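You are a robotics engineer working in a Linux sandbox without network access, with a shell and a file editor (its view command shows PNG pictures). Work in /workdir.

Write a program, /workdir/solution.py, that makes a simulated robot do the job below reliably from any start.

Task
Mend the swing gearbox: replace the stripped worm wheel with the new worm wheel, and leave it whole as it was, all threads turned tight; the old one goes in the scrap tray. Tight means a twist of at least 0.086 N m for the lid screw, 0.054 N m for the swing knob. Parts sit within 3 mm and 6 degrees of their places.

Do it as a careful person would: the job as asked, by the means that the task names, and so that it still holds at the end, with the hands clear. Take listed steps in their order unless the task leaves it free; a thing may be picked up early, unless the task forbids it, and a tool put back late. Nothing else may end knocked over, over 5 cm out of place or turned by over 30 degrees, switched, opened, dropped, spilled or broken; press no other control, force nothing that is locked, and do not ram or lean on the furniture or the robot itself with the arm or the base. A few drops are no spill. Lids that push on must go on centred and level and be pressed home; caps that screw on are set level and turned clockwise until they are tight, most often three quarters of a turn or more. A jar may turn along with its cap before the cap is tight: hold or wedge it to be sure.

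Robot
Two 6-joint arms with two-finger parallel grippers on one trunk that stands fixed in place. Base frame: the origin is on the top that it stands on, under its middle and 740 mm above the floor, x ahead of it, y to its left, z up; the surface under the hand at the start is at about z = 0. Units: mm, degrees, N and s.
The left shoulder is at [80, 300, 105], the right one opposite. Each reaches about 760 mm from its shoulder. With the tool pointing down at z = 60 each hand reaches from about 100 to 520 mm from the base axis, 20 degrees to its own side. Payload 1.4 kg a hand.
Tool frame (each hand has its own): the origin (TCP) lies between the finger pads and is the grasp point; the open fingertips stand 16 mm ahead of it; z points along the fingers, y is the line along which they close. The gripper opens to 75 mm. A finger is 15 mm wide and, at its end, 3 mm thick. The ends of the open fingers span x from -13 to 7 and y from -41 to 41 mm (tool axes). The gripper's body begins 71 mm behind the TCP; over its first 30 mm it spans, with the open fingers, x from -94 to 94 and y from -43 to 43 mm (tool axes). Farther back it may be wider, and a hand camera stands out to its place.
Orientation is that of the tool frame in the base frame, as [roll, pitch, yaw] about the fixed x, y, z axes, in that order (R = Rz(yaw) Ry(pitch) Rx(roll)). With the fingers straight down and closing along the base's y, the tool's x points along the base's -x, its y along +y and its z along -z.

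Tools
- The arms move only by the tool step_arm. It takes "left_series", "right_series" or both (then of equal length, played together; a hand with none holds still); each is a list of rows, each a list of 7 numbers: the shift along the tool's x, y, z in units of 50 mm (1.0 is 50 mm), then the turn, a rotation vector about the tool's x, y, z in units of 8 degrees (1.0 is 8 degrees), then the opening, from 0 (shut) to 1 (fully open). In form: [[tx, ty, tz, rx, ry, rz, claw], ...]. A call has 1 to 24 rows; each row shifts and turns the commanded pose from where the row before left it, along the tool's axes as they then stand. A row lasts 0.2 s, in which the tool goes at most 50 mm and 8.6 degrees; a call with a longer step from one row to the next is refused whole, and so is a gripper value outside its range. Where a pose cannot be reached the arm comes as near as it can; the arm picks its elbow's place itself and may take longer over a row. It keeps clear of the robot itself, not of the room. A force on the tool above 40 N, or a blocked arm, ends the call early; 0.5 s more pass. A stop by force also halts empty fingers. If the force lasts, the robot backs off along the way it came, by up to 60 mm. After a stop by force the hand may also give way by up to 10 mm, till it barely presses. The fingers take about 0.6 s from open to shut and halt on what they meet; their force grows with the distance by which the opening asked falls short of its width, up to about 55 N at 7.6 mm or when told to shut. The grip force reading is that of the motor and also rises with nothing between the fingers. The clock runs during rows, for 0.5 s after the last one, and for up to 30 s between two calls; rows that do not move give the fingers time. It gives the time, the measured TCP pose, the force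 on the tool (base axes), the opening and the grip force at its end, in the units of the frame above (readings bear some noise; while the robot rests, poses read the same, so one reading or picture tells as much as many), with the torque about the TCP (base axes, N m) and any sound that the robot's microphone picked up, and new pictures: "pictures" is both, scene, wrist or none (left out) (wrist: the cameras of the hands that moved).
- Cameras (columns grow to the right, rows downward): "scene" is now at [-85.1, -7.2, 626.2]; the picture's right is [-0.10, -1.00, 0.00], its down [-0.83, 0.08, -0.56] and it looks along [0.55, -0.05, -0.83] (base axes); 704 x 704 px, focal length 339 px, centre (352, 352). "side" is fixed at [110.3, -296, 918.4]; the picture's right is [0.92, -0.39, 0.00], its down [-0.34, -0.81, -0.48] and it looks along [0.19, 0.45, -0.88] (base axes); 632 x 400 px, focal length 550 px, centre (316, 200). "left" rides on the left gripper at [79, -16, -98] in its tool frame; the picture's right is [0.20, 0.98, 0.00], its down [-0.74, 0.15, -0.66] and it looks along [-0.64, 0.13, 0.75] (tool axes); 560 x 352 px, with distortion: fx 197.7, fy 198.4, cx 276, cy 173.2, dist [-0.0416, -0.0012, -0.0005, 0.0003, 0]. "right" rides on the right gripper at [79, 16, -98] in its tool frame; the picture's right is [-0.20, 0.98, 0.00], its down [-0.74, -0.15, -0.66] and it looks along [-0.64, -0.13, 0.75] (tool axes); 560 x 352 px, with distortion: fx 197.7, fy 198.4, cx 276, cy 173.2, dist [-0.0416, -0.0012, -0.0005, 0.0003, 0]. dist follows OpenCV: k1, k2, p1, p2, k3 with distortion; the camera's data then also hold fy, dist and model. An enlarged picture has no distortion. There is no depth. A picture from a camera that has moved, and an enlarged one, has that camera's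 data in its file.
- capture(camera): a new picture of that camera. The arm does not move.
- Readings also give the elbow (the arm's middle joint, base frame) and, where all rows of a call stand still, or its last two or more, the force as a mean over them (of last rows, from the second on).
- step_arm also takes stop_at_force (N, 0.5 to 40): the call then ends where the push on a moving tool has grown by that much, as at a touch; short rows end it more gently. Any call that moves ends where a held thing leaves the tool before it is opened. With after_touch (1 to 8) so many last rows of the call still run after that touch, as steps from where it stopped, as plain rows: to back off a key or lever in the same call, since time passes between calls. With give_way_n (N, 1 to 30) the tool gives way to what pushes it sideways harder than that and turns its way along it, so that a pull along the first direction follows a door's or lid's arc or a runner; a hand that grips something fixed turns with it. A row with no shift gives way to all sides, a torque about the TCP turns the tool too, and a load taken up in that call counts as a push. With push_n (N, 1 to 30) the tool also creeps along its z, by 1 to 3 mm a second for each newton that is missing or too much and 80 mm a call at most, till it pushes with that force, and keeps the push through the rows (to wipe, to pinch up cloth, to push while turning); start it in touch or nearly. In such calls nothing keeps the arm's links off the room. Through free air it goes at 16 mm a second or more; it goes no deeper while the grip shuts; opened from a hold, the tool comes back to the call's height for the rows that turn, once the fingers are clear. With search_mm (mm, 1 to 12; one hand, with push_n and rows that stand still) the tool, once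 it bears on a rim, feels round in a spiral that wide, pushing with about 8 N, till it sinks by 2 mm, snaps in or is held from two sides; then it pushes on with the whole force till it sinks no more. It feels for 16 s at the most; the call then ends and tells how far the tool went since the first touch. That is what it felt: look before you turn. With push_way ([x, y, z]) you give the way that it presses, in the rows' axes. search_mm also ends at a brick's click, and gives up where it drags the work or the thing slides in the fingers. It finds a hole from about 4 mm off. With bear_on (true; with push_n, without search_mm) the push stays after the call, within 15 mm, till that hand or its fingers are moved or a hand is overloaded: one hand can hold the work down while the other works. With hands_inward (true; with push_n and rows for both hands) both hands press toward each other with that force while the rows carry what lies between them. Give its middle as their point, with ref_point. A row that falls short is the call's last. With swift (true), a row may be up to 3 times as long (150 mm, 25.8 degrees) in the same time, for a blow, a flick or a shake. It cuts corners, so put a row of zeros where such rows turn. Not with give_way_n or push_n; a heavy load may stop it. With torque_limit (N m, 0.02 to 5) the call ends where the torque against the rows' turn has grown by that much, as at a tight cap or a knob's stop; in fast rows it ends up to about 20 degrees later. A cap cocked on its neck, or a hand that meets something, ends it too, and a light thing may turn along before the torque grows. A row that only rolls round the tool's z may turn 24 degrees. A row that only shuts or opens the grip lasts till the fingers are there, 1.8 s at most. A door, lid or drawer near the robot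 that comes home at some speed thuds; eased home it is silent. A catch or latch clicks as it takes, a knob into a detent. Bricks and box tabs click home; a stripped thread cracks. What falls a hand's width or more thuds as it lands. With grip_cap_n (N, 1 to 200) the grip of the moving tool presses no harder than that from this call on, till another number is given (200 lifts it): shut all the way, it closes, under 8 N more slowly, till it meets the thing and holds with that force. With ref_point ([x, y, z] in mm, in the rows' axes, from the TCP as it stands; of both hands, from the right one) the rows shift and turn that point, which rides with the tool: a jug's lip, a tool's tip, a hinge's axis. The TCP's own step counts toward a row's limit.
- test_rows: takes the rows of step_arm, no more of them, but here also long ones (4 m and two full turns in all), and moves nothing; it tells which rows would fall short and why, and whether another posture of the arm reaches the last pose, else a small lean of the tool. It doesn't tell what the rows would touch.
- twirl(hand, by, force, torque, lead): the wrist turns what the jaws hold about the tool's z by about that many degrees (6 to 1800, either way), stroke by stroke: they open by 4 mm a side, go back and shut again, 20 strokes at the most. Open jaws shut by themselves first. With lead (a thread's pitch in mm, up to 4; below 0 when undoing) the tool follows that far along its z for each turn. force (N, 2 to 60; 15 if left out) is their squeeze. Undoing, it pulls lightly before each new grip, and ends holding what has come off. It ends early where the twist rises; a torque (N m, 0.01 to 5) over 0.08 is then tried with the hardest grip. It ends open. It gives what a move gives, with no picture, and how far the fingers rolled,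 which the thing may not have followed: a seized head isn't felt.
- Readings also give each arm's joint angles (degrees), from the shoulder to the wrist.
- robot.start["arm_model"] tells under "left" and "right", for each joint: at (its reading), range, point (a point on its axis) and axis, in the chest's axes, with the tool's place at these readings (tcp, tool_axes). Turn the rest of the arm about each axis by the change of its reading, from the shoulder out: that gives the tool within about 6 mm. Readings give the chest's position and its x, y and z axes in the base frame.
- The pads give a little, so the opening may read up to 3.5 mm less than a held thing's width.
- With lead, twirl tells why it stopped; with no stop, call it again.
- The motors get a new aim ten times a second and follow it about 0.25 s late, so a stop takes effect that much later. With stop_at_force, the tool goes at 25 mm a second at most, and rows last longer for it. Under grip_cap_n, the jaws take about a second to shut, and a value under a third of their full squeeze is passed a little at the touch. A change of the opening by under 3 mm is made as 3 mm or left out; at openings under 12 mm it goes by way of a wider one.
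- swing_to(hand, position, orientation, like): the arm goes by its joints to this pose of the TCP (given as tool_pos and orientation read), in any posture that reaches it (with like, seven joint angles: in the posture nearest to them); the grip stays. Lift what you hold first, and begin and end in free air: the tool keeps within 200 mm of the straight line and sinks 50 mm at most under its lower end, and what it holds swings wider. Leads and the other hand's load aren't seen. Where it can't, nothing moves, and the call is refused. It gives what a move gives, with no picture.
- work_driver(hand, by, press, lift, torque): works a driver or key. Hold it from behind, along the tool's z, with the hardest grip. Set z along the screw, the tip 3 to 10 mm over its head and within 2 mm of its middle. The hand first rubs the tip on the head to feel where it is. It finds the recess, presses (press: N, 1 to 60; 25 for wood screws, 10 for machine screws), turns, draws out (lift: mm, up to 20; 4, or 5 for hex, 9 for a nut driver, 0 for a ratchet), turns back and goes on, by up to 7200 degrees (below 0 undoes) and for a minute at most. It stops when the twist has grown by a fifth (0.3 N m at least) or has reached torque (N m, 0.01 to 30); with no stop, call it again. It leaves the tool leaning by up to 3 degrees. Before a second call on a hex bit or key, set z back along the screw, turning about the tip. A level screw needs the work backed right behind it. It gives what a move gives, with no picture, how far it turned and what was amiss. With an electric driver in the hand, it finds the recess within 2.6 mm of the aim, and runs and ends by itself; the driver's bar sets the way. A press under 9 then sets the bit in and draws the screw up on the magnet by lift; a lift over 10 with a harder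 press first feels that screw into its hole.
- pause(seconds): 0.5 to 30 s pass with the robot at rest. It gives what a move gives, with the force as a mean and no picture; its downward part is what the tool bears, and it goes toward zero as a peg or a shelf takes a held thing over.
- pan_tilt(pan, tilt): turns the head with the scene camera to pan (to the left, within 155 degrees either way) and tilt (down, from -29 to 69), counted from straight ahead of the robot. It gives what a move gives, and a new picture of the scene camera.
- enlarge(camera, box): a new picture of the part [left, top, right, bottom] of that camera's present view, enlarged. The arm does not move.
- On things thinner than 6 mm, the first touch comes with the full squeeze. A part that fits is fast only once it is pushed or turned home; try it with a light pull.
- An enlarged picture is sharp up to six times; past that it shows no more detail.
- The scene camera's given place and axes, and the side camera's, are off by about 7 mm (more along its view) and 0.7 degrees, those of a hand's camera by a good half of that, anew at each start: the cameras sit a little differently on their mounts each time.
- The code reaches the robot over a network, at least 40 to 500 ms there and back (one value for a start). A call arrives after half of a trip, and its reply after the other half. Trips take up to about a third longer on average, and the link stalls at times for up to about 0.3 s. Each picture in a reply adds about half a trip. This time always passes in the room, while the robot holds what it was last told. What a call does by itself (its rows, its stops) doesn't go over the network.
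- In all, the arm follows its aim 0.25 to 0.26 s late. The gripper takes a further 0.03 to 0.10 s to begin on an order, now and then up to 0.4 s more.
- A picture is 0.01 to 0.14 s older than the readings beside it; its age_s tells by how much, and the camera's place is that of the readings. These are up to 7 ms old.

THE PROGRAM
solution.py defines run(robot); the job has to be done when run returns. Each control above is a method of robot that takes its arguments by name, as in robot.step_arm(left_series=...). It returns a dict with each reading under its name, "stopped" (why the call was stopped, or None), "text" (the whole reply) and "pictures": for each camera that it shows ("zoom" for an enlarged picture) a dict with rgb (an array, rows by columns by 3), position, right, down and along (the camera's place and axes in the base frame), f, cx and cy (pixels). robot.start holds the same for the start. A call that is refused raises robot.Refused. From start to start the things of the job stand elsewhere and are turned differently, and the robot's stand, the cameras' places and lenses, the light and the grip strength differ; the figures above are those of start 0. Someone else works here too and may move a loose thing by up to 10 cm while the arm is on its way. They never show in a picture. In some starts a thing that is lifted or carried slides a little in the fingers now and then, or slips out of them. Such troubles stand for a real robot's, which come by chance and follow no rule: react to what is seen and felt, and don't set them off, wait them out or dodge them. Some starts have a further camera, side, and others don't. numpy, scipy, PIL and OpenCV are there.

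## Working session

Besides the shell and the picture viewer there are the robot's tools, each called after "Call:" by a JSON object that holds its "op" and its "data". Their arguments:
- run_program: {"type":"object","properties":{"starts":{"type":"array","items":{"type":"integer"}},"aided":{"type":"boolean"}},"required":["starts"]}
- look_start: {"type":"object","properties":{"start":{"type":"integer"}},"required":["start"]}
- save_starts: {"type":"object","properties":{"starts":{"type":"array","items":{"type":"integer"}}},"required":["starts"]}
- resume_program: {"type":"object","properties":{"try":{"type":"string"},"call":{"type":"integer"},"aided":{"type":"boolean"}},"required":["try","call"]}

Start 0 reads:
time: 0.0
left_tool_pos: [397.4, 294.5, 143.7]
left_orientation: [-179.3, -0.7, -179.8]
left_contact_force: [-1.0, 0.6, -0.4]
left_ft_torque: [0.0, 0.02, -0.02]
left_width: 74.9
left_finger_force: 0.1
left_joint angles: [0.5, 25.9, 0.0, 68.6, 86.2, 89.3, 0.7]
left_elbow: [195.1, 299.0, 343.1]
right_tool_pos: [311.5, -294.5, 132.7]
right_orientation: [179.4, 1.2, 179.7]
right_contact_force: [-1.0, 0.6, -0.2]
right_ft_torque: [-0.03, 0.0, 0.0]
right_width: 74.9
right_finger_force: 0.0
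right_joint angles: [0.7, 3.9, 0.0, 98.6, 76.2, 89.5, 1.0]
right_elbow: [97.9, -298.9, 367.9]
chest position: [0.2, 0.1, 105.1]
chest axes: [[1.0, 0.0, 0.0], [0.0, 1.0, 0.0], [0.0, 0.0, 1.0]]
head pan, tilt: [-5.5, 56.3]
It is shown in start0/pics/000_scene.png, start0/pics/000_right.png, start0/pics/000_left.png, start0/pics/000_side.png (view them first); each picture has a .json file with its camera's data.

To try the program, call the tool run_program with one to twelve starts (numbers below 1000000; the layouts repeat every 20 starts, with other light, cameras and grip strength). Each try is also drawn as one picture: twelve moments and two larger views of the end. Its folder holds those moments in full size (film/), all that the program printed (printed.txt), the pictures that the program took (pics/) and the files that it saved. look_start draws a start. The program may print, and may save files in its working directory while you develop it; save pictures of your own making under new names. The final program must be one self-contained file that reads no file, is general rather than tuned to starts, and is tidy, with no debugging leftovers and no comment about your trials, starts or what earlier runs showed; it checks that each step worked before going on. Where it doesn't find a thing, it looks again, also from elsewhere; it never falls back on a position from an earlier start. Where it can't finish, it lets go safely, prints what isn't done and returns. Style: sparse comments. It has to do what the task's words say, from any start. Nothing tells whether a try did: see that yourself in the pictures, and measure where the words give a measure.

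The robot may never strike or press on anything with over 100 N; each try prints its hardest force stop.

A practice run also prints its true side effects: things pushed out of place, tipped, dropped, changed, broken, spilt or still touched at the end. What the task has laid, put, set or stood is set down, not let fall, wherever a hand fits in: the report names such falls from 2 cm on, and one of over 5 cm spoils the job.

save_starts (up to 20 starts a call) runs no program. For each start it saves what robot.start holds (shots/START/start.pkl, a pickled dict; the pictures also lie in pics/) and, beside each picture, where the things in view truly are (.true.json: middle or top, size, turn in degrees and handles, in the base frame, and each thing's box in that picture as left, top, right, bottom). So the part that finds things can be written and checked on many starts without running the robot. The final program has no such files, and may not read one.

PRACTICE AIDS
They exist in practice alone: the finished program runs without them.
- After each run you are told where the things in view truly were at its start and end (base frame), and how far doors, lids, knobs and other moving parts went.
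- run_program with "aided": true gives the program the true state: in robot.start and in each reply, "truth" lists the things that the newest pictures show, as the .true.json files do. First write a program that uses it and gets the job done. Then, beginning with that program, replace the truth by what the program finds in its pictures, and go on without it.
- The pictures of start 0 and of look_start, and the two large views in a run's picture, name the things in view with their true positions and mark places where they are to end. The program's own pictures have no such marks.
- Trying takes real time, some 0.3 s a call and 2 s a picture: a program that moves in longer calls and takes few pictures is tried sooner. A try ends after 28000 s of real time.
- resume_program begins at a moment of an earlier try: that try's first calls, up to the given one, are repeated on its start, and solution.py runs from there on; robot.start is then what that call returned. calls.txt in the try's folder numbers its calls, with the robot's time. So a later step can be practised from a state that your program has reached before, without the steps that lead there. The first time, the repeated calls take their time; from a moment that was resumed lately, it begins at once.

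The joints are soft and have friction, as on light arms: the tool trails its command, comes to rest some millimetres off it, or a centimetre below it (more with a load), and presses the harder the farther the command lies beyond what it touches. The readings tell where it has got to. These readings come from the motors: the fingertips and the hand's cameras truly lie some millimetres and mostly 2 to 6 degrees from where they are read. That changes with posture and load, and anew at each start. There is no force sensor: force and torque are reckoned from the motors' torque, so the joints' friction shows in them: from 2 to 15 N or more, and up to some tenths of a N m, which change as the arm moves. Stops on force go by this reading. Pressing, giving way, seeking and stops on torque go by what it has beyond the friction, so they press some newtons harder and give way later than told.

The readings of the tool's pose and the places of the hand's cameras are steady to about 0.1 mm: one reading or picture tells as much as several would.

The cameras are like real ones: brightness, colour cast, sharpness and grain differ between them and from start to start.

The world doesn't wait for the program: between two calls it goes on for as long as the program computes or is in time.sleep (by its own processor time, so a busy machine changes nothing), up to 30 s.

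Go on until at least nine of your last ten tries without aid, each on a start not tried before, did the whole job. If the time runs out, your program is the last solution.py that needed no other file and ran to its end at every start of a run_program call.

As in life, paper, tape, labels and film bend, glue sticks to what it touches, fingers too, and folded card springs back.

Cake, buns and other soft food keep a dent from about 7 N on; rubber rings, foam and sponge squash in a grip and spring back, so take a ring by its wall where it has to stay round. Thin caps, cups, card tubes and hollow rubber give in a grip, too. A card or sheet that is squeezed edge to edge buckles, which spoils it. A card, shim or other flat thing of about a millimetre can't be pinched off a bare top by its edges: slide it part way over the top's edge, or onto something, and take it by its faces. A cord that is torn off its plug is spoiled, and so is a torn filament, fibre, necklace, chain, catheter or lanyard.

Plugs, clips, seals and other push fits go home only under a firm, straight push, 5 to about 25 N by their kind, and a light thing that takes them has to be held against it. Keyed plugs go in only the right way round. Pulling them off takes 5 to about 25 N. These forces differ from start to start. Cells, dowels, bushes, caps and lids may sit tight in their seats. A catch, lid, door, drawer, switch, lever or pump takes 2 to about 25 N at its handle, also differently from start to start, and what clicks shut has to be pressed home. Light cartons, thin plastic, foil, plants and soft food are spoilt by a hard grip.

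```bash
cd /workdir; ls -laR . | head -50; for f in start0/pics/*.json; do echo $f; cat $f; echo; done; nproc; free -g; python3 -c "import cv2, scipy, numpy; print(cv2.__version__, scipy.__version__, numpy.__version__)"
```

```text
.:
total 16
drwxr-xr-x  4 agent agent 4096 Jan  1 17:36 .
drwxr-xr-x 22 root  root  4096 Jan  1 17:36 ..
drwxr-xr-x  2 agent agent 4096 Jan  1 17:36 pics
drwxr-xr-x  3 agent agent 4096 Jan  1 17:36 start0

./pics:
total 8
drwxr-xr-x 2 agent agent 4096 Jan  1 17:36 .
drwxr-xr-x 4 agent agent 4096 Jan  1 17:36 ..

./start0:
total 12
drwxr-xr-x 3 agent agent 4096 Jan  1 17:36 .
drwxr-xr-x 4 agent agent 4096 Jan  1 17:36 ..
drwxr-xr-x 2 agent agent 4096 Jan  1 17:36 pics

./start0/pics:
total 1568
drwxr-xr-x 2 agent agent   4096 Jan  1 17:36 .
drwxr-xr-x 3 agent agent   4096 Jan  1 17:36 ..
-rw-r--r-- 1 agent agent    275 Jan  1  1970 000_left.json
-rw-r--r-- 1 agent agent 234618 Jan  1  1970 000_left.png
-rw-r--r-- 1 agent agent    276 Jan  1  1970 000_right.json
-rw-r--r-- 1 agent agent 234735 Jan  1  1970 000_right.png
-rw-r--r-- 1 agent agent    195 Jan  1  1970 000_scene.json
-rw-r--r-- 1 agent agent 705170 Jan  1  1970 000_scene.png
-rw-r--r-- 1 agent agent    196 Jan  1  1970 000_side.json
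-rw-r--r-- 1 agent agent 395337 Jan  1  1970 000_side.png
start0/pics/000_left.json
{"position": [319.7, 278.8, 242.3], "right": [-0.2073, 0.9783, -0.0101], "down": [0.7455, 0.1646, 0.646], "along": [0.6336, 0.1263, -0.7634], "f": 197.7, "cx": 276.0, "cy": 173.2, "fy": 198.4, "dist": [-0.0416, -0.0012, -0.0005, 0.0003, 0], "model": "radial", "age_s": 0.104}
start0/pics/000_right.json
{"position": [230.5, -278.5, 229.7], "right": [0.2071, 0.9783, 0.0135], "down": [0.7238, -0.1626, 0.6705], "along": [0.6581, -0.129, -0.7418], "f": 197.7, "cx": 276.0, "cy": 173.2, "fy": 198.4, "dist": [-0.0416, -0.0012, -0.0005, 0.0003, 0], "model": "radial", "age_s": 0.131}
start0/pics/000_scene.json
{"position": [-85.1, -7.2, 626.2], "right": [-0.0964, -0.9953, 0.0], "down": [-0.8277, 0.0802, -0.5554], "along": [0.5528, -0.0536, -0.8316], "f": 339.2, "cx": 352.0, "cy": 352.0, "age_s": 0.122}
start0/pics/000_side.json
{"position": [110.3, -296.0, 918.4], "right": [0.9229, -0.3851, 0.0], "down": [-0.3373, -0.8083, -0.4825], "along": [0.1858, 0.4453, -0.8759], "f": 549.5, "cx": 316.0, "cy": 200.0, "age_s": 0.104}
2
               total        used        free      shared  buff/cache   available
Mem:               3           0           3           0           0           3
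Swap:              0           0           0
4.12.0 1.16.1 2.3.5
```

View /workdir/start0/pics/000_scene.png

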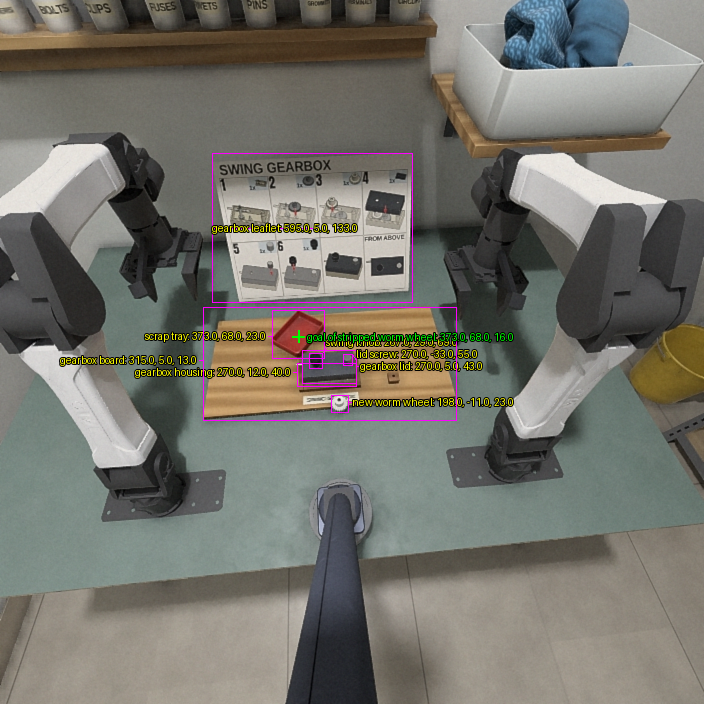

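View /workdir/start0/pics/000_right.png

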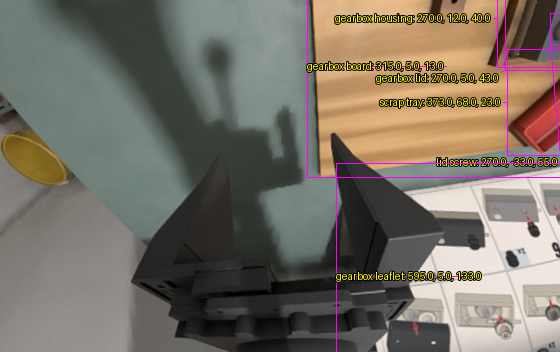

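View /workdir/start0/pics/000_left.png

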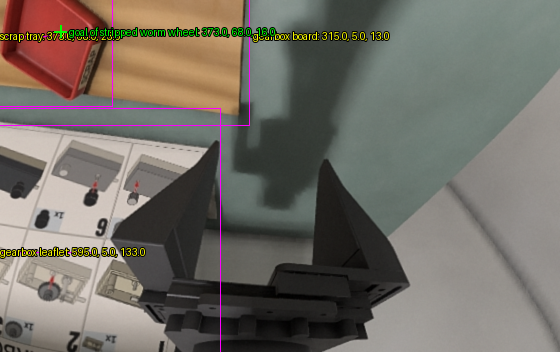

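View /workdir/start0/pics/000_side.png

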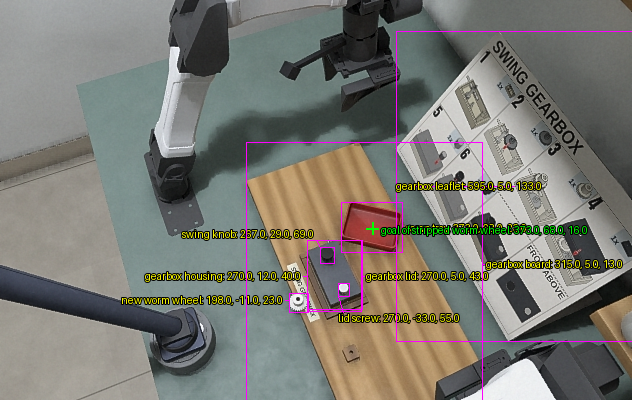

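Call:
{"op": "save_starts", "data": {"starts": [0,1,2,3,4,5,6,7,8,9,10,11,12,13,14,15,16,17,18,19]}}

```text
shots/0: start.pkl, pics/000_scene.true.json, pics/000_right.true.json, pics/000_left.true.json, pics/000_side.true.json
shots/1: start.pkl, pics/000_scene.true.json, pics/000_right.true.json, pics/000_left.true.json, pics/000_side.true.json
shots/2: start.pkl, pics/000_scene.true.json, pics/000_right.true.json, pics/000_left.true.json, pics/000_side.true.json
shots/3: start.pkl, pics/000_scene.true.json, pics/000_right.true.json, pics/000_left.true.json, pics/000_side.true.json
shots/4: start.pkl, pics/000_scene.true.json, pics/000_right.true.json, pics/000_left.true.json, pics/000_side.true.json
shots/5: start.pkl, pics/000_scene.true.json, pics/000_right.true.json, pics/000_left.true.json, pics/000_side.true.json
shots/6: start.pkl, pics/000_scene.true.json, pics/000_right.true.json, pics/000_left.true.json, pics/000_side.true.json
shots/7: start.pkl, pics/000_scene.true.json, pics/000_right.true.json, pics/000_left.true.json, pics/000_side.true.json
shots/8: start.pkl, pics/000_scene.true.json, pics/000_right.true.json, pics/000_left.true.json, pics/000_side.true.json
shots/9: start.pkl, pics/000_scene.true.json, pics/000_right.true.json, pics/000_left.true.json, pics/000_side.true.json
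shots/10: start.pkl, pics/000_scene.true.json, pics/000_right.true.json, pics/000_left.true.json, pics/000_side.true.json
shots/11: start.pkl, pics/000_scene.true.json, pics/000_right.true.json, pics/000_left.true.json, pics/000_side.true.json
shots/12: start.pkl, pics/000_scene.true.json, pics/000_right.true.json, pics/000_left.true.json, pics/000_side.true.json
shots/13: start.pkl, pics/000_scene.true.json, pics/000_right.true.json, pics/000_left.true.json, pics/000_side.true.json
shots/14: start.pkl, pics/000_scene.true.json, pics/000_right.true.json, pics/000_left.true.json, pics/000_side.true.json
shots/15: start.pkl, pics/000_scene.true.json, pics/000_right.true.json, pics/000_left.true.json, pics/000_side.true.json
shots/16: start.pkl, pics/000_scene.true.json, pics/000_right.true.json, pics/000_left.true.json, pics/000_side.true.json
shots/17: start.pkl, pics/000_scene.true.json, pics/000_right.true.json, pics/000_left.true.json, pics/000_side.true.json
shots/18: start.pkl, pics/000_scene.true.json, pics/000_right.true.json, pics/000_left.true.json, pics/000_side.true.json
shots/19: start.pkl, pics/000_scene.true.json, pics/000_right.true.json, pics/000_left.true.json, pics/000_side.true.json
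```

```bash
cd /workdir; cat > solution.py <<'EOF'
import numpy as np
def run(robot):
    s = robot.start
    for k, v in s.items():
        if k != 'pictures':
            print(k, ':', v)
    for box in ([210,150,315,240],[310,150,415,240],[210,225,315,305],[310,225,415,305],[285,320,405,420],[200,140,460,420]):
        r = robot.enlarge(camera='scene', box=box)
        z = r['pictures']['zoom']
        print({k: (v.shape if k=='rgb' else v) for k, v in z.items()})
    print(r.keys()); print(r['text'])
    r = robot.enlarge(camera='side', box=[280,230,380,330])
    r = robot.enlarge(camera='side', box=[320,330,380,380])
EOF
```

```text
(no output)
```

Call:
{"op": "run_program", "data": {"starts": [0], "aided": true}}

```text
start 0: the program ran to its end; ended at 2 s after 8 calls; force stops 0; side effects: none; picture: runs/002_start0/film.png
truly, at the start (base frame, mm): new worm wheel middle [198.0, -11.0, 23.0], turned 170.0 degrees; gearbox lid middle [270.0, 5.0, 43.0], turned -90.0 degrees; lid screw middle [270.0, -33.0, 55.0], turned -90.0 degrees; swing knob middle [267.0, 29.0, 69.0], turned -90.0 degrees; scrap top [373.0, 68.0, 16.0], turned 143.0 degrees; scrap tray middle [373.0, 68.0, 23.0], turned 143.0 degrees; gearbox housing middle [270.0, 12.0, 40.0], turned -90.0 degrees; gearbox board middle [315.0, 5.0, 13.0], turned -90.0 degrees; gearbox leaflet middle [595.0, 5.0, 133.0], turned -90.0 degrees
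truly, at the end (base frame, mm): new worm wheel middle [198.0, -11.0, 23.0], turned 170.0 degrees; gearbox lid middle [270.0, 5.0, 43.0], turned -90.0 degrees; lid screw middle [270.0, -33.0, 55.0], turned -90.0 degrees; swing knob middle [267.0, 29.0, 69.0], turned -90.0 degrees; scrap top [373.0, 68.0, 16.0], turned 143.0 degrees; scrap tray middle [373.0, 68.0, 23.0], turned 143.0 degrees; gearbox housing middle [270.0, 12.0, 40.0], turned -90.0 degrees; gearbox board middle [315.0, 5.0, 13.0], turned -90.0 degrees; gearbox leaflet middle [595.0, 5.0, 133.0], turned -90.0 degrees
[397.2, 294.6, 38.5], 'tool_axes': [[-0.9999, -0.0037, 0.012], [-0.0039, 0.9999, -0.0123], [-0.012, -0.0123, -0.9999]]}, 'right': {'at': [0.72, 3.93, 0.0, 98.63, 76.24, 89.46, 1.0], 'range': [[-148.0, 173.0], [-88.0, 118.0], [0.0, 0.0], [2.0, 175.0], [-88.0, 88.0], [2.0, 178.0], [-118.0, 118.0]], 'point': [[60.0, -300.0, -40.9], [80.0, -299.7, 0.0], [80.0, -299.7, 0.0], [98.1, -299.5, 263.4], [350.2, -296.3, 268.7], [391.3, -295.8, 195.6], [352.5, -296.0, 159.5]], 'axis': [[0.0, 0.0, 1.0], [-0.0126, 0.9999, 0.0], [0.0, 0.0, 0.0], [-0.0126, 0.9999, 0.0], [-0.0126, 0.9999, 0.0], [-0.9997, -0.0126, -0.021], [0.0209, 0.0097, -0.9997]], 'slides': [False, False, False, False, False, False, False], 'tcp': [311.3, -294.5, 27.6], 'tool_axes': [[-0.9998, 0.0049, -0.0208], [0.0047, 0.9999, 0.0098], [0.0209, 0.0097, -0.9997]]}}
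{'position': array([-85.1,  -7.2, 626.2]), 'right': array([-0.0964, -0.9953,  0.    ]), 'down': array([-0.8277,  0.0802, -0.5554]), 'along': array([ 0.5528, -0.0536, -0.8316]), 'f': 2274.4, 'cx': 952.1, 'cy': 1404.6, 'age_s': 0.118, 'rgb': (704, 704, 3)}
{'position': array([-85.1,  -7.2, 626.2]), 'right': array([-0.0964, -0.9953,  0.    ]), 'down': array([-0.8277,  0.0802, -0.5554]), 'along': array([ 0.5528, -0.0536, -0.8316]), 'f': 2274.4, 'cx': 281.6, 'cy': 1404.6, 'age_s': 0.104, 'rgb': (704, 704, 3)}
{'position': array([-85.1,  -7.2, 626.2]), 'right': array([-0.0964, -0.9953,  0.    ]), 'down': array([-0.8277,  0.0802, -0.5554]), 'along': array([ 0.5528, -0.0536, -0.8316]), 'f': 2274.4, 'cx': 952.1, 'cy': 935.3, 'age_s': 0.127, 'rgb': (704, 704, 3)}
{'position': array([-85.1,  -7.2, 626.2]), 'right': array([-0.0964, -0.9953,  0.    ]), 'down': array([-0.8277,  0.0802, -0.5554]), 'along': array([ 0.5528, -0.0536, -0.8316]), 'f': 2274.4, 'cx': 281.6, 'cy': 935.3, 'age_s': 0.126, 'rgb': (704, 704, 3)}
{'position': array([-85.1,  -7.2, 626.2]), 'right': array([-0.0964, -0.9953,  0.    ]), 'down': array([-0.8277,  0.0802, -0.5554]), 'along': array([ 0.5528, -0.0536, -0.8316]), 'f': 1990.1, 'cx': 393.1, 'cy': 246.4, 'age_s': 0.115, 'rgb': (704, 704, 3)}
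{'position': array([-85.1,  -7.2, 626.2]), 'right': array([-0.0964, -0.9953,  0.    ]), 'down': array([-0.8277,  0.0802, -0.5554]), 'along': array([ 0.5528, -0.0536, -0.8316]), 'f': 852.9, 'cx': 407.3, 'cy': 533.0, 'age_s': 0.124, 'rgb': (704, 704, 3)}
dict_keys(['stopped', 'text', '2.51 times; it has an f, cx and cy of its own', 'truth', 'pictures'])
2.51 times; it has an f, cx and cy of its own
```

```bash
cd /workdir; cat shots/0/pics/000_scene.true.json; echo; ls shots/0/pics shots/1/pics; cat shots/0/pics/000_side.true.json
```

```text
{"time_s": 0.0, "things": [{"name": "new worm wheel", "centre": [198.0, -11.0, 23.0], "size": [32.0, 32.0, 21.0], "yaw": 170.0, "tilt": 0, "foot_top_z": [12.0, 33.0], "box": [331, 395, 348, 412]}, {"name": "gearbox lid", "centre": [270.0, 5.0, 43.0], "size": [104.0, 56.0, 21.0], "yaw": -90.0, "tilt": 0, "foot_top_z": [32.0, 53.0], "box": [302, 350, 356, 383]}, {"name": "lid screw", "centre": [270.0, -33.0, 55.0], "size": [17.0, 17.0, 28.0], "yaw": -90.0, "tilt": 0, "foot_top_z": [41.0, 69.0], "box": [343, 354, 352, 365]}, {"name": "swing knob", "centre": [267.0, 29.0, 69.0], "size": [23.0, 23.0, 26.0], "yaw": -90.0, "tilt": 0, "foot_top_z": [56.0, 82.0], "box": [309, 353, 322, 368]}, {"name": "scrap", "top": [373.0, 68.0, 16.0], "size": [94.0, 69.0], "yaw": 143.0}, {"name": "scrap tray", "centre": [373.0, 68.0, 23.0], "size": [100.0, 75.0, 22.0], "yaw": 143.0, "tilt": 0, "foot_top_z": [12.0, 34.0], "box": [272, 310, 324, 358]}, {"name": "gearbox housing", "centre": [270.0, 12.0, 40.0], "size": [118.0, 56.0, 55.0], "yaw": -90.0, "tilt": 0, "foot_top_z": [12.0, 67.0], "box": [297, 363, 356, 386]}, {"name": "gearbox board", "centre": [315.0, 5.0, 13.0], "size": [500.0, 240.0, 26.0], "yaw": -90.0, "tilt": 0, "foot_top_z": [0.0, 26.0], "box":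 [203, 307, 456, 420]}, {"name": "gearbox leaflet", "centre": [595.0, 5.0, 133.0], "size": [420.0, 193.0, 265.0], "yaw": -90.0, "tilt": 0, "foot_top_z": [0.0, 265.0], "box": [212, 153, 412, 302]}]}
shots/0/pics:
000_left.json
000_left.png
000_left.true.json
000_right.json
000_right.png
000_right.true.json
000_scene.json
000_scene.png
000_scene.true.json
000_side.json
000_side.png
000_side.true.json

shots/1/pics:
000_left.json
000_left.png
000_left.true.json
000_right.json
000_right.png
000_right.true.json
000_scene.json
000_scene.png
000_scene.true.json
000_side.json
000_side.png
000_side.true.json
{"time_s": 0.0, "things": [{"name": "new worm wheel", "centre": [198.0, -11.0, 23.0], "size": [32.0, 32.0, 21.0], "yaw": 170.0, "tilt": 0, "foot_top_z": [12.0, 33.0], "box": [289, 293, 308, 312]}, {"name": "gearbox lid", "centre": [270.0, 5.0, 43.0], "size": [104.0, 56.0, 21.0], "yaw": -90.0, "tilt": 0, "foot_top_z": [32.0, 53.0], "box": [307, 240, 362, 309]}, {"name": "lid screw", "centre": [270.0, -33.0, 55.0], "size": [17.0, 17.0, 28.0], "yaw": -90.0, "tilt": 0, "foot_top_z": [41.0, 69.0], "box": [338, 283, 349, 296]}, {"name": "swing knob", "centre": [267.0, 29.0, 69.0], "size": [23.0, 23.0, 26.0], "yaw": -90.0, "tilt": 0, "foot_top_z": [56.0, 82.0], "box": [320, 247, 334, 263]}, {"name": "scrap", "top": [373.0, 68.0, 16.0], "size": [94.0, 69.0], "yaw": 143.0}, {"name": "scrap tray", "centre": [373.0, 68.0, 23.0], "size": [100.0, 75.0, 22.0], "yaw": 143.0, "tilt": 0, "foot_top_z": [12.0, 34.0], "box": [341, 202, 402, 252]}, {"name": "gearbox housing", "centre": [270.0, 12.0, 40.0], "size": [118.0, 56.0, 55.0], "yaw": -90.0, "tilt": 0, "foot_top_z": [12.0, 67.0], "box": [307, 240, 361, 311]}, {"name": "gearbox board", "centre": [315.0, 5.0, 13.0], "size": [500.0, 240.0, 26.0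], "yaw": -90.0, "tilt": 0, "foot_top_z": [0.0, 26.0], "box": [246, 142, 482, 400]}, {"name": "gearbox leaflet", "centre": [595.0, 5.0, 133.0], "size": [420.0, 193.0, 265.0], "yaw": -90.0, "tilt": 0, "foot_top_z": [0.0, 265.0], "box": [396, 31, 632, 341]}]}
```

```bash
cd /workdir; ls -R runs/002_start0; cat runs/002_start0/calls.txt; head -c 5000 runs/002_start0/printed.txt
```

```text
runs/002_start0:
calls.txt
film
film.png
pics
printed.txt
solution.py

runs/002_start0/film:
00_0s.png
01_0s.png
02_0s.png
03_0s.png
04_0s.png
05_0s.png
06_2s.png
07_2s.png
08_2s.png
09_2s.png
10_2s.png
11_2s.png

runs/002_start0/pics:
000_left.json
000_left.png
000_right.json
000_right.png
000_scene.json
000_scene.png
000_side.json
000_side.png
001_zoom.json
001_zoom.png
002_zoom.json
002_zoom.png
003_zoom.json
003_zoom.png
004_zoom.json
004_zoom.png
005_zoom.json
005_zoom.png
006_zoom.json
006_zoom.png
007_zoom.json
007_zoom.png
008_zoom.json
008_zoom.png
1 0.1 s enlarge
2 0.5 s enlarge
3 0.7 s enlarge
4 1.0 s enlarge
5 1.3 s enlarge
6 1.6 s enlarge
7 1.9 s enlarge
8 2.2 s enlarge
stopped : None
text : time: 0.0
left_tool_pos: [397.4, 294.5, 143.7]
left_orientation: [-179.3, -0.7, -179.8]
left_contact_force: [-1.0, 0.6, -0.4]
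left_ft_torque: [0.0, 0.02, -0.02]
left_width: 74.9
left_finger_force: 0.1
left_joint angles: [0.5, 25.9, 0.0, 68.6, 86.2, 89.3, 0.7]
left_elbow: [195.1, 299.0, 343.1]
right_tool_pos: [311.5, -294.5, 132.7]
right_orientation: [179.4, 1.2, 179.7]
right_contact_force: [-1.0, 0.6, -0.2]
right_ft_torque: [-0.03, 0.0, 0.0]
right_width: 74.9
right_finger_force: 0.0
right_joint angles: [0.7, 3.9, 0.0, 98.6, 76.2, 89.5, 1.0]
right_elbow: [97.9, -298.9, 367.9]
chest position: [0.2, 0.1, 105.1]
chest axes: [[1.0, 0.0, 0.0], [0.0, 1.0, 0.0], [0.0, 0.0, 1.0]]
head pan, tilt: [-5.5, 56.3]
time : 0.0
left_tool_pos : [397.4, 294.5, 143.7]
left_orientation : [-179.3, -0.7, -179.8]
left_contact_force : [-1.0, 0.6, -0.4]
left_ft_torque : [0.0, 0.02, -0.02]
left_width : 74.9
left_finger_force : 0.1
left_joint angles : [0.5, 25.9, 0.0, 68.6, 86.2, 89.3, 0.7]
left_elbow : [195.1, 299.0, 343.1]
right_tool_pos : [311.5, -294.5, 132.7]
right_orientation : [179.4, 1.2, 179.7]
right_contact_force : [-1.0, 0.6, -0.2]
right_ft_torque : [-0.03, 0.0, 0.0]
right_width : 74.9
right_finger_force : 0.0
right_joint angles : [0.7, 3.9, 0.0, 98.6, 76.2, 89.5, 1.0]
right_elbow : [97.9, -298.9, 367.9]
chest position : [0.2, 0.1, 105.1]
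chest axes : [[1.0, 0.0, 0.0], [0.0, 1.0, 0.0], [0.0, 0.0, 1.0]]
head pan, tilt : [-5.5, 56.3]
truth : [{'name': 'new worm wheel', 'centre': [198.0, -11.0, 23.0], 'size': [32.0, 32.0, 21.0], 'yaw': 170.0, 'tilt': 0, 'foot_top_z': [12.0, 33.0]}, {'name': 'gearbox lid', 'centre': [270.0, 5.0, 43.0], 'size': [104.0, 56.0, 21.0], 'yaw': -90.0, 'tilt': 0, 'foot_top_z': [32.0, 53.0]}, {'name': 'lid screw', 'centre': [270.0, -33.0, 55.0], 'size': [17.0, 17.0, 28.0], 'yaw': -90.0, 'tilt': 0, 'foot_top_z': [41.0, 69.0]}, {'name': 'swing knob', 'centre': [267.0, 29.0, 69.0], 'size': [23.0, 23.0, 26.0], 'yaw': -90.0, 'tilt': 0, 'foot_top_z': [56.0, 82.0]}, {'name': 'scrap', 'top': [373.0, 68.0, 16.0], 'size': [94.0, 69.0], 'yaw': 143.0}, {'name': 'scrap tray', 'centre': [373.0, 68.0, 23.0], 'size': [100.0, 75.0, 22.0], 'yaw': 143.0, 'tilt': 0, 'foot_top_z': [12.0, 34.0]}, {'name': 'gearbox housing', 'centre': [270.0, 12.0, 40.0], 'size': [118.0, 56.0, 55.0], 'yaw': -90.0, 'tilt': 0, 'foot_top_z': [12.0, 67.0]}, {'name': 'gearbox board', 'centre': [315.0, 5.0, 13.0], 'size': [500.0, 240.0, 26.0], 'yaw': -90.0, 'tilt': 0, 'foot_top_z': [0.0, 26.0]}, {'name': 'gearbox leaflet', 'centre': [595.0, 5.0, 133.0], 'size': [420.0, 193.0, 265.0], 'yaw': -90.0, 'tilt': 0, 'foot_top_z': [0.0, 265.0]}]
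arm_model : {'left': {'at': [0.48, 25.87, 0.01, 68.61, 86.2, 89.29, 0.69], 'range': [[-148.0, 173.0], [-88.0, 118.0], [0.0, 0.0], [2.0, 175.0], [-88.0, 88.0], [2.0, 178.0], [-118.0, 118.0]], 'point': [[60.0, 300.0, -40.9], [80.0, 299.8, 0.0], [80.0, 299.8, 0.0], [195.2, 298.8, 237.6], [444.1, 296.7, 278.3], [482.7, 296.4, 203.8], [442.8, 296.3, 169.0]], 'axis': [[0.0, 0.0, -1.0], [0.0084, 1.0, 0.0], [0.0, 0.0, 0.0], [0.0084, 1.0, 0.0], [0.0084, 1.0, 0.0], [0.9999, -0.0084, -0.0119], [0.012, 0.0123, 0.9999]], 'slides': [False, False, False, False, False, False, False], 'tcp': [397.2, 294.6, 38.5], 'tool_axes': [[-0.9999, -0.0037, 0.012], [-0.0039, 0.9999, -0.0123], [-0.012, -0.0123, -0.9999]]}, 'right': {'at': [0.72, 3.93, 0.0, 98.63, 76.24, 89.46, 1.0], 'range': [[-148.0, 173.0], [-88.0, 118.0], [0.0, 0.0], [2.0, 175.0], [-88.0, 88.0], [2.0, 178.0], [-118.0, 118.0]], 'point': [[60.0, -300.0, -40.9], [80.0, -299.7, 0.0], [80.0, -299.7, 0.0], [98.1, -299.5, 263.4], [350.2, -296.3, 268.7], [391.3, -295.8, 195.6], [352.5, -296.0, 159.5]], 'axis': [[0.0, 0.0, 1.0], [-0.0126, 0.9999, 0.0], [0.0, 0.0, 0.0], [-0.0126, 0.9999, 0.0], [-0.0126, 0.9999, 0.0], [-0.9997, -0.0126, -0.021], [0.0209, 0.0097, -0.9997]], 'slides': [False, False, False, False, False, False, False], 'tcp': [311.3, -294.5, 27.6], 'tool_axes': [[-0.9998, 0.0049, -0.0208], [0.0047, 0.9999, 0.0098], [0.0209, 0.0097, -0.9997]]}}
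{'position': array([-85.1,  -7.2, 626.2]), 'right': array([-0.0964, -0.9953,  0.    ]), 'down': array([-0.8277,  0.0802, -0.5554]), 'along': array([ 0.5528, -0.0536, -0.8316]), 'f': 2274.4, 'cx': 952.1, 'cy': 1404.6, 'age_s': 0.118, 'rgb': (704, 704, 3)}
{'position': array([-85.1,  -7.2, 626.2]), 'right': array([-0.0964, -0.9953,  0.    ]), 'down': array([-0.8277,  0.0802, -0.5554]), 'along': array([ 0.5528, -0.0536, -0.8316]), 'f': 2274.4, 'cx': 281.6, 'cy': 1404.6, 'age_s': 0.104, 'rgb': (704, 704, 3)}
{'position': array([-85.1,  -7.2, 626.2]), 'right': array([-0.0964, -0.9953,  0.    ]), 'down': array([-0.8277,  0.0802, -0.5554]), 'along': array([ 0.5528, -0.0536, -0.8316]), 'f': 2274.4, 'cx': 952.1, 'cy': 935.3, 'age_s': 0.127, 'rgb': (704, 704, 3)}
{'position': array([-85.1,  -7.2, 626.2]), 'right': array([-0.0964, -0.9953,  0.    ]), 'down': array([-0.8277,  0.0802, -0.5554]), 'along': array([ 0.5528, -0.05
```

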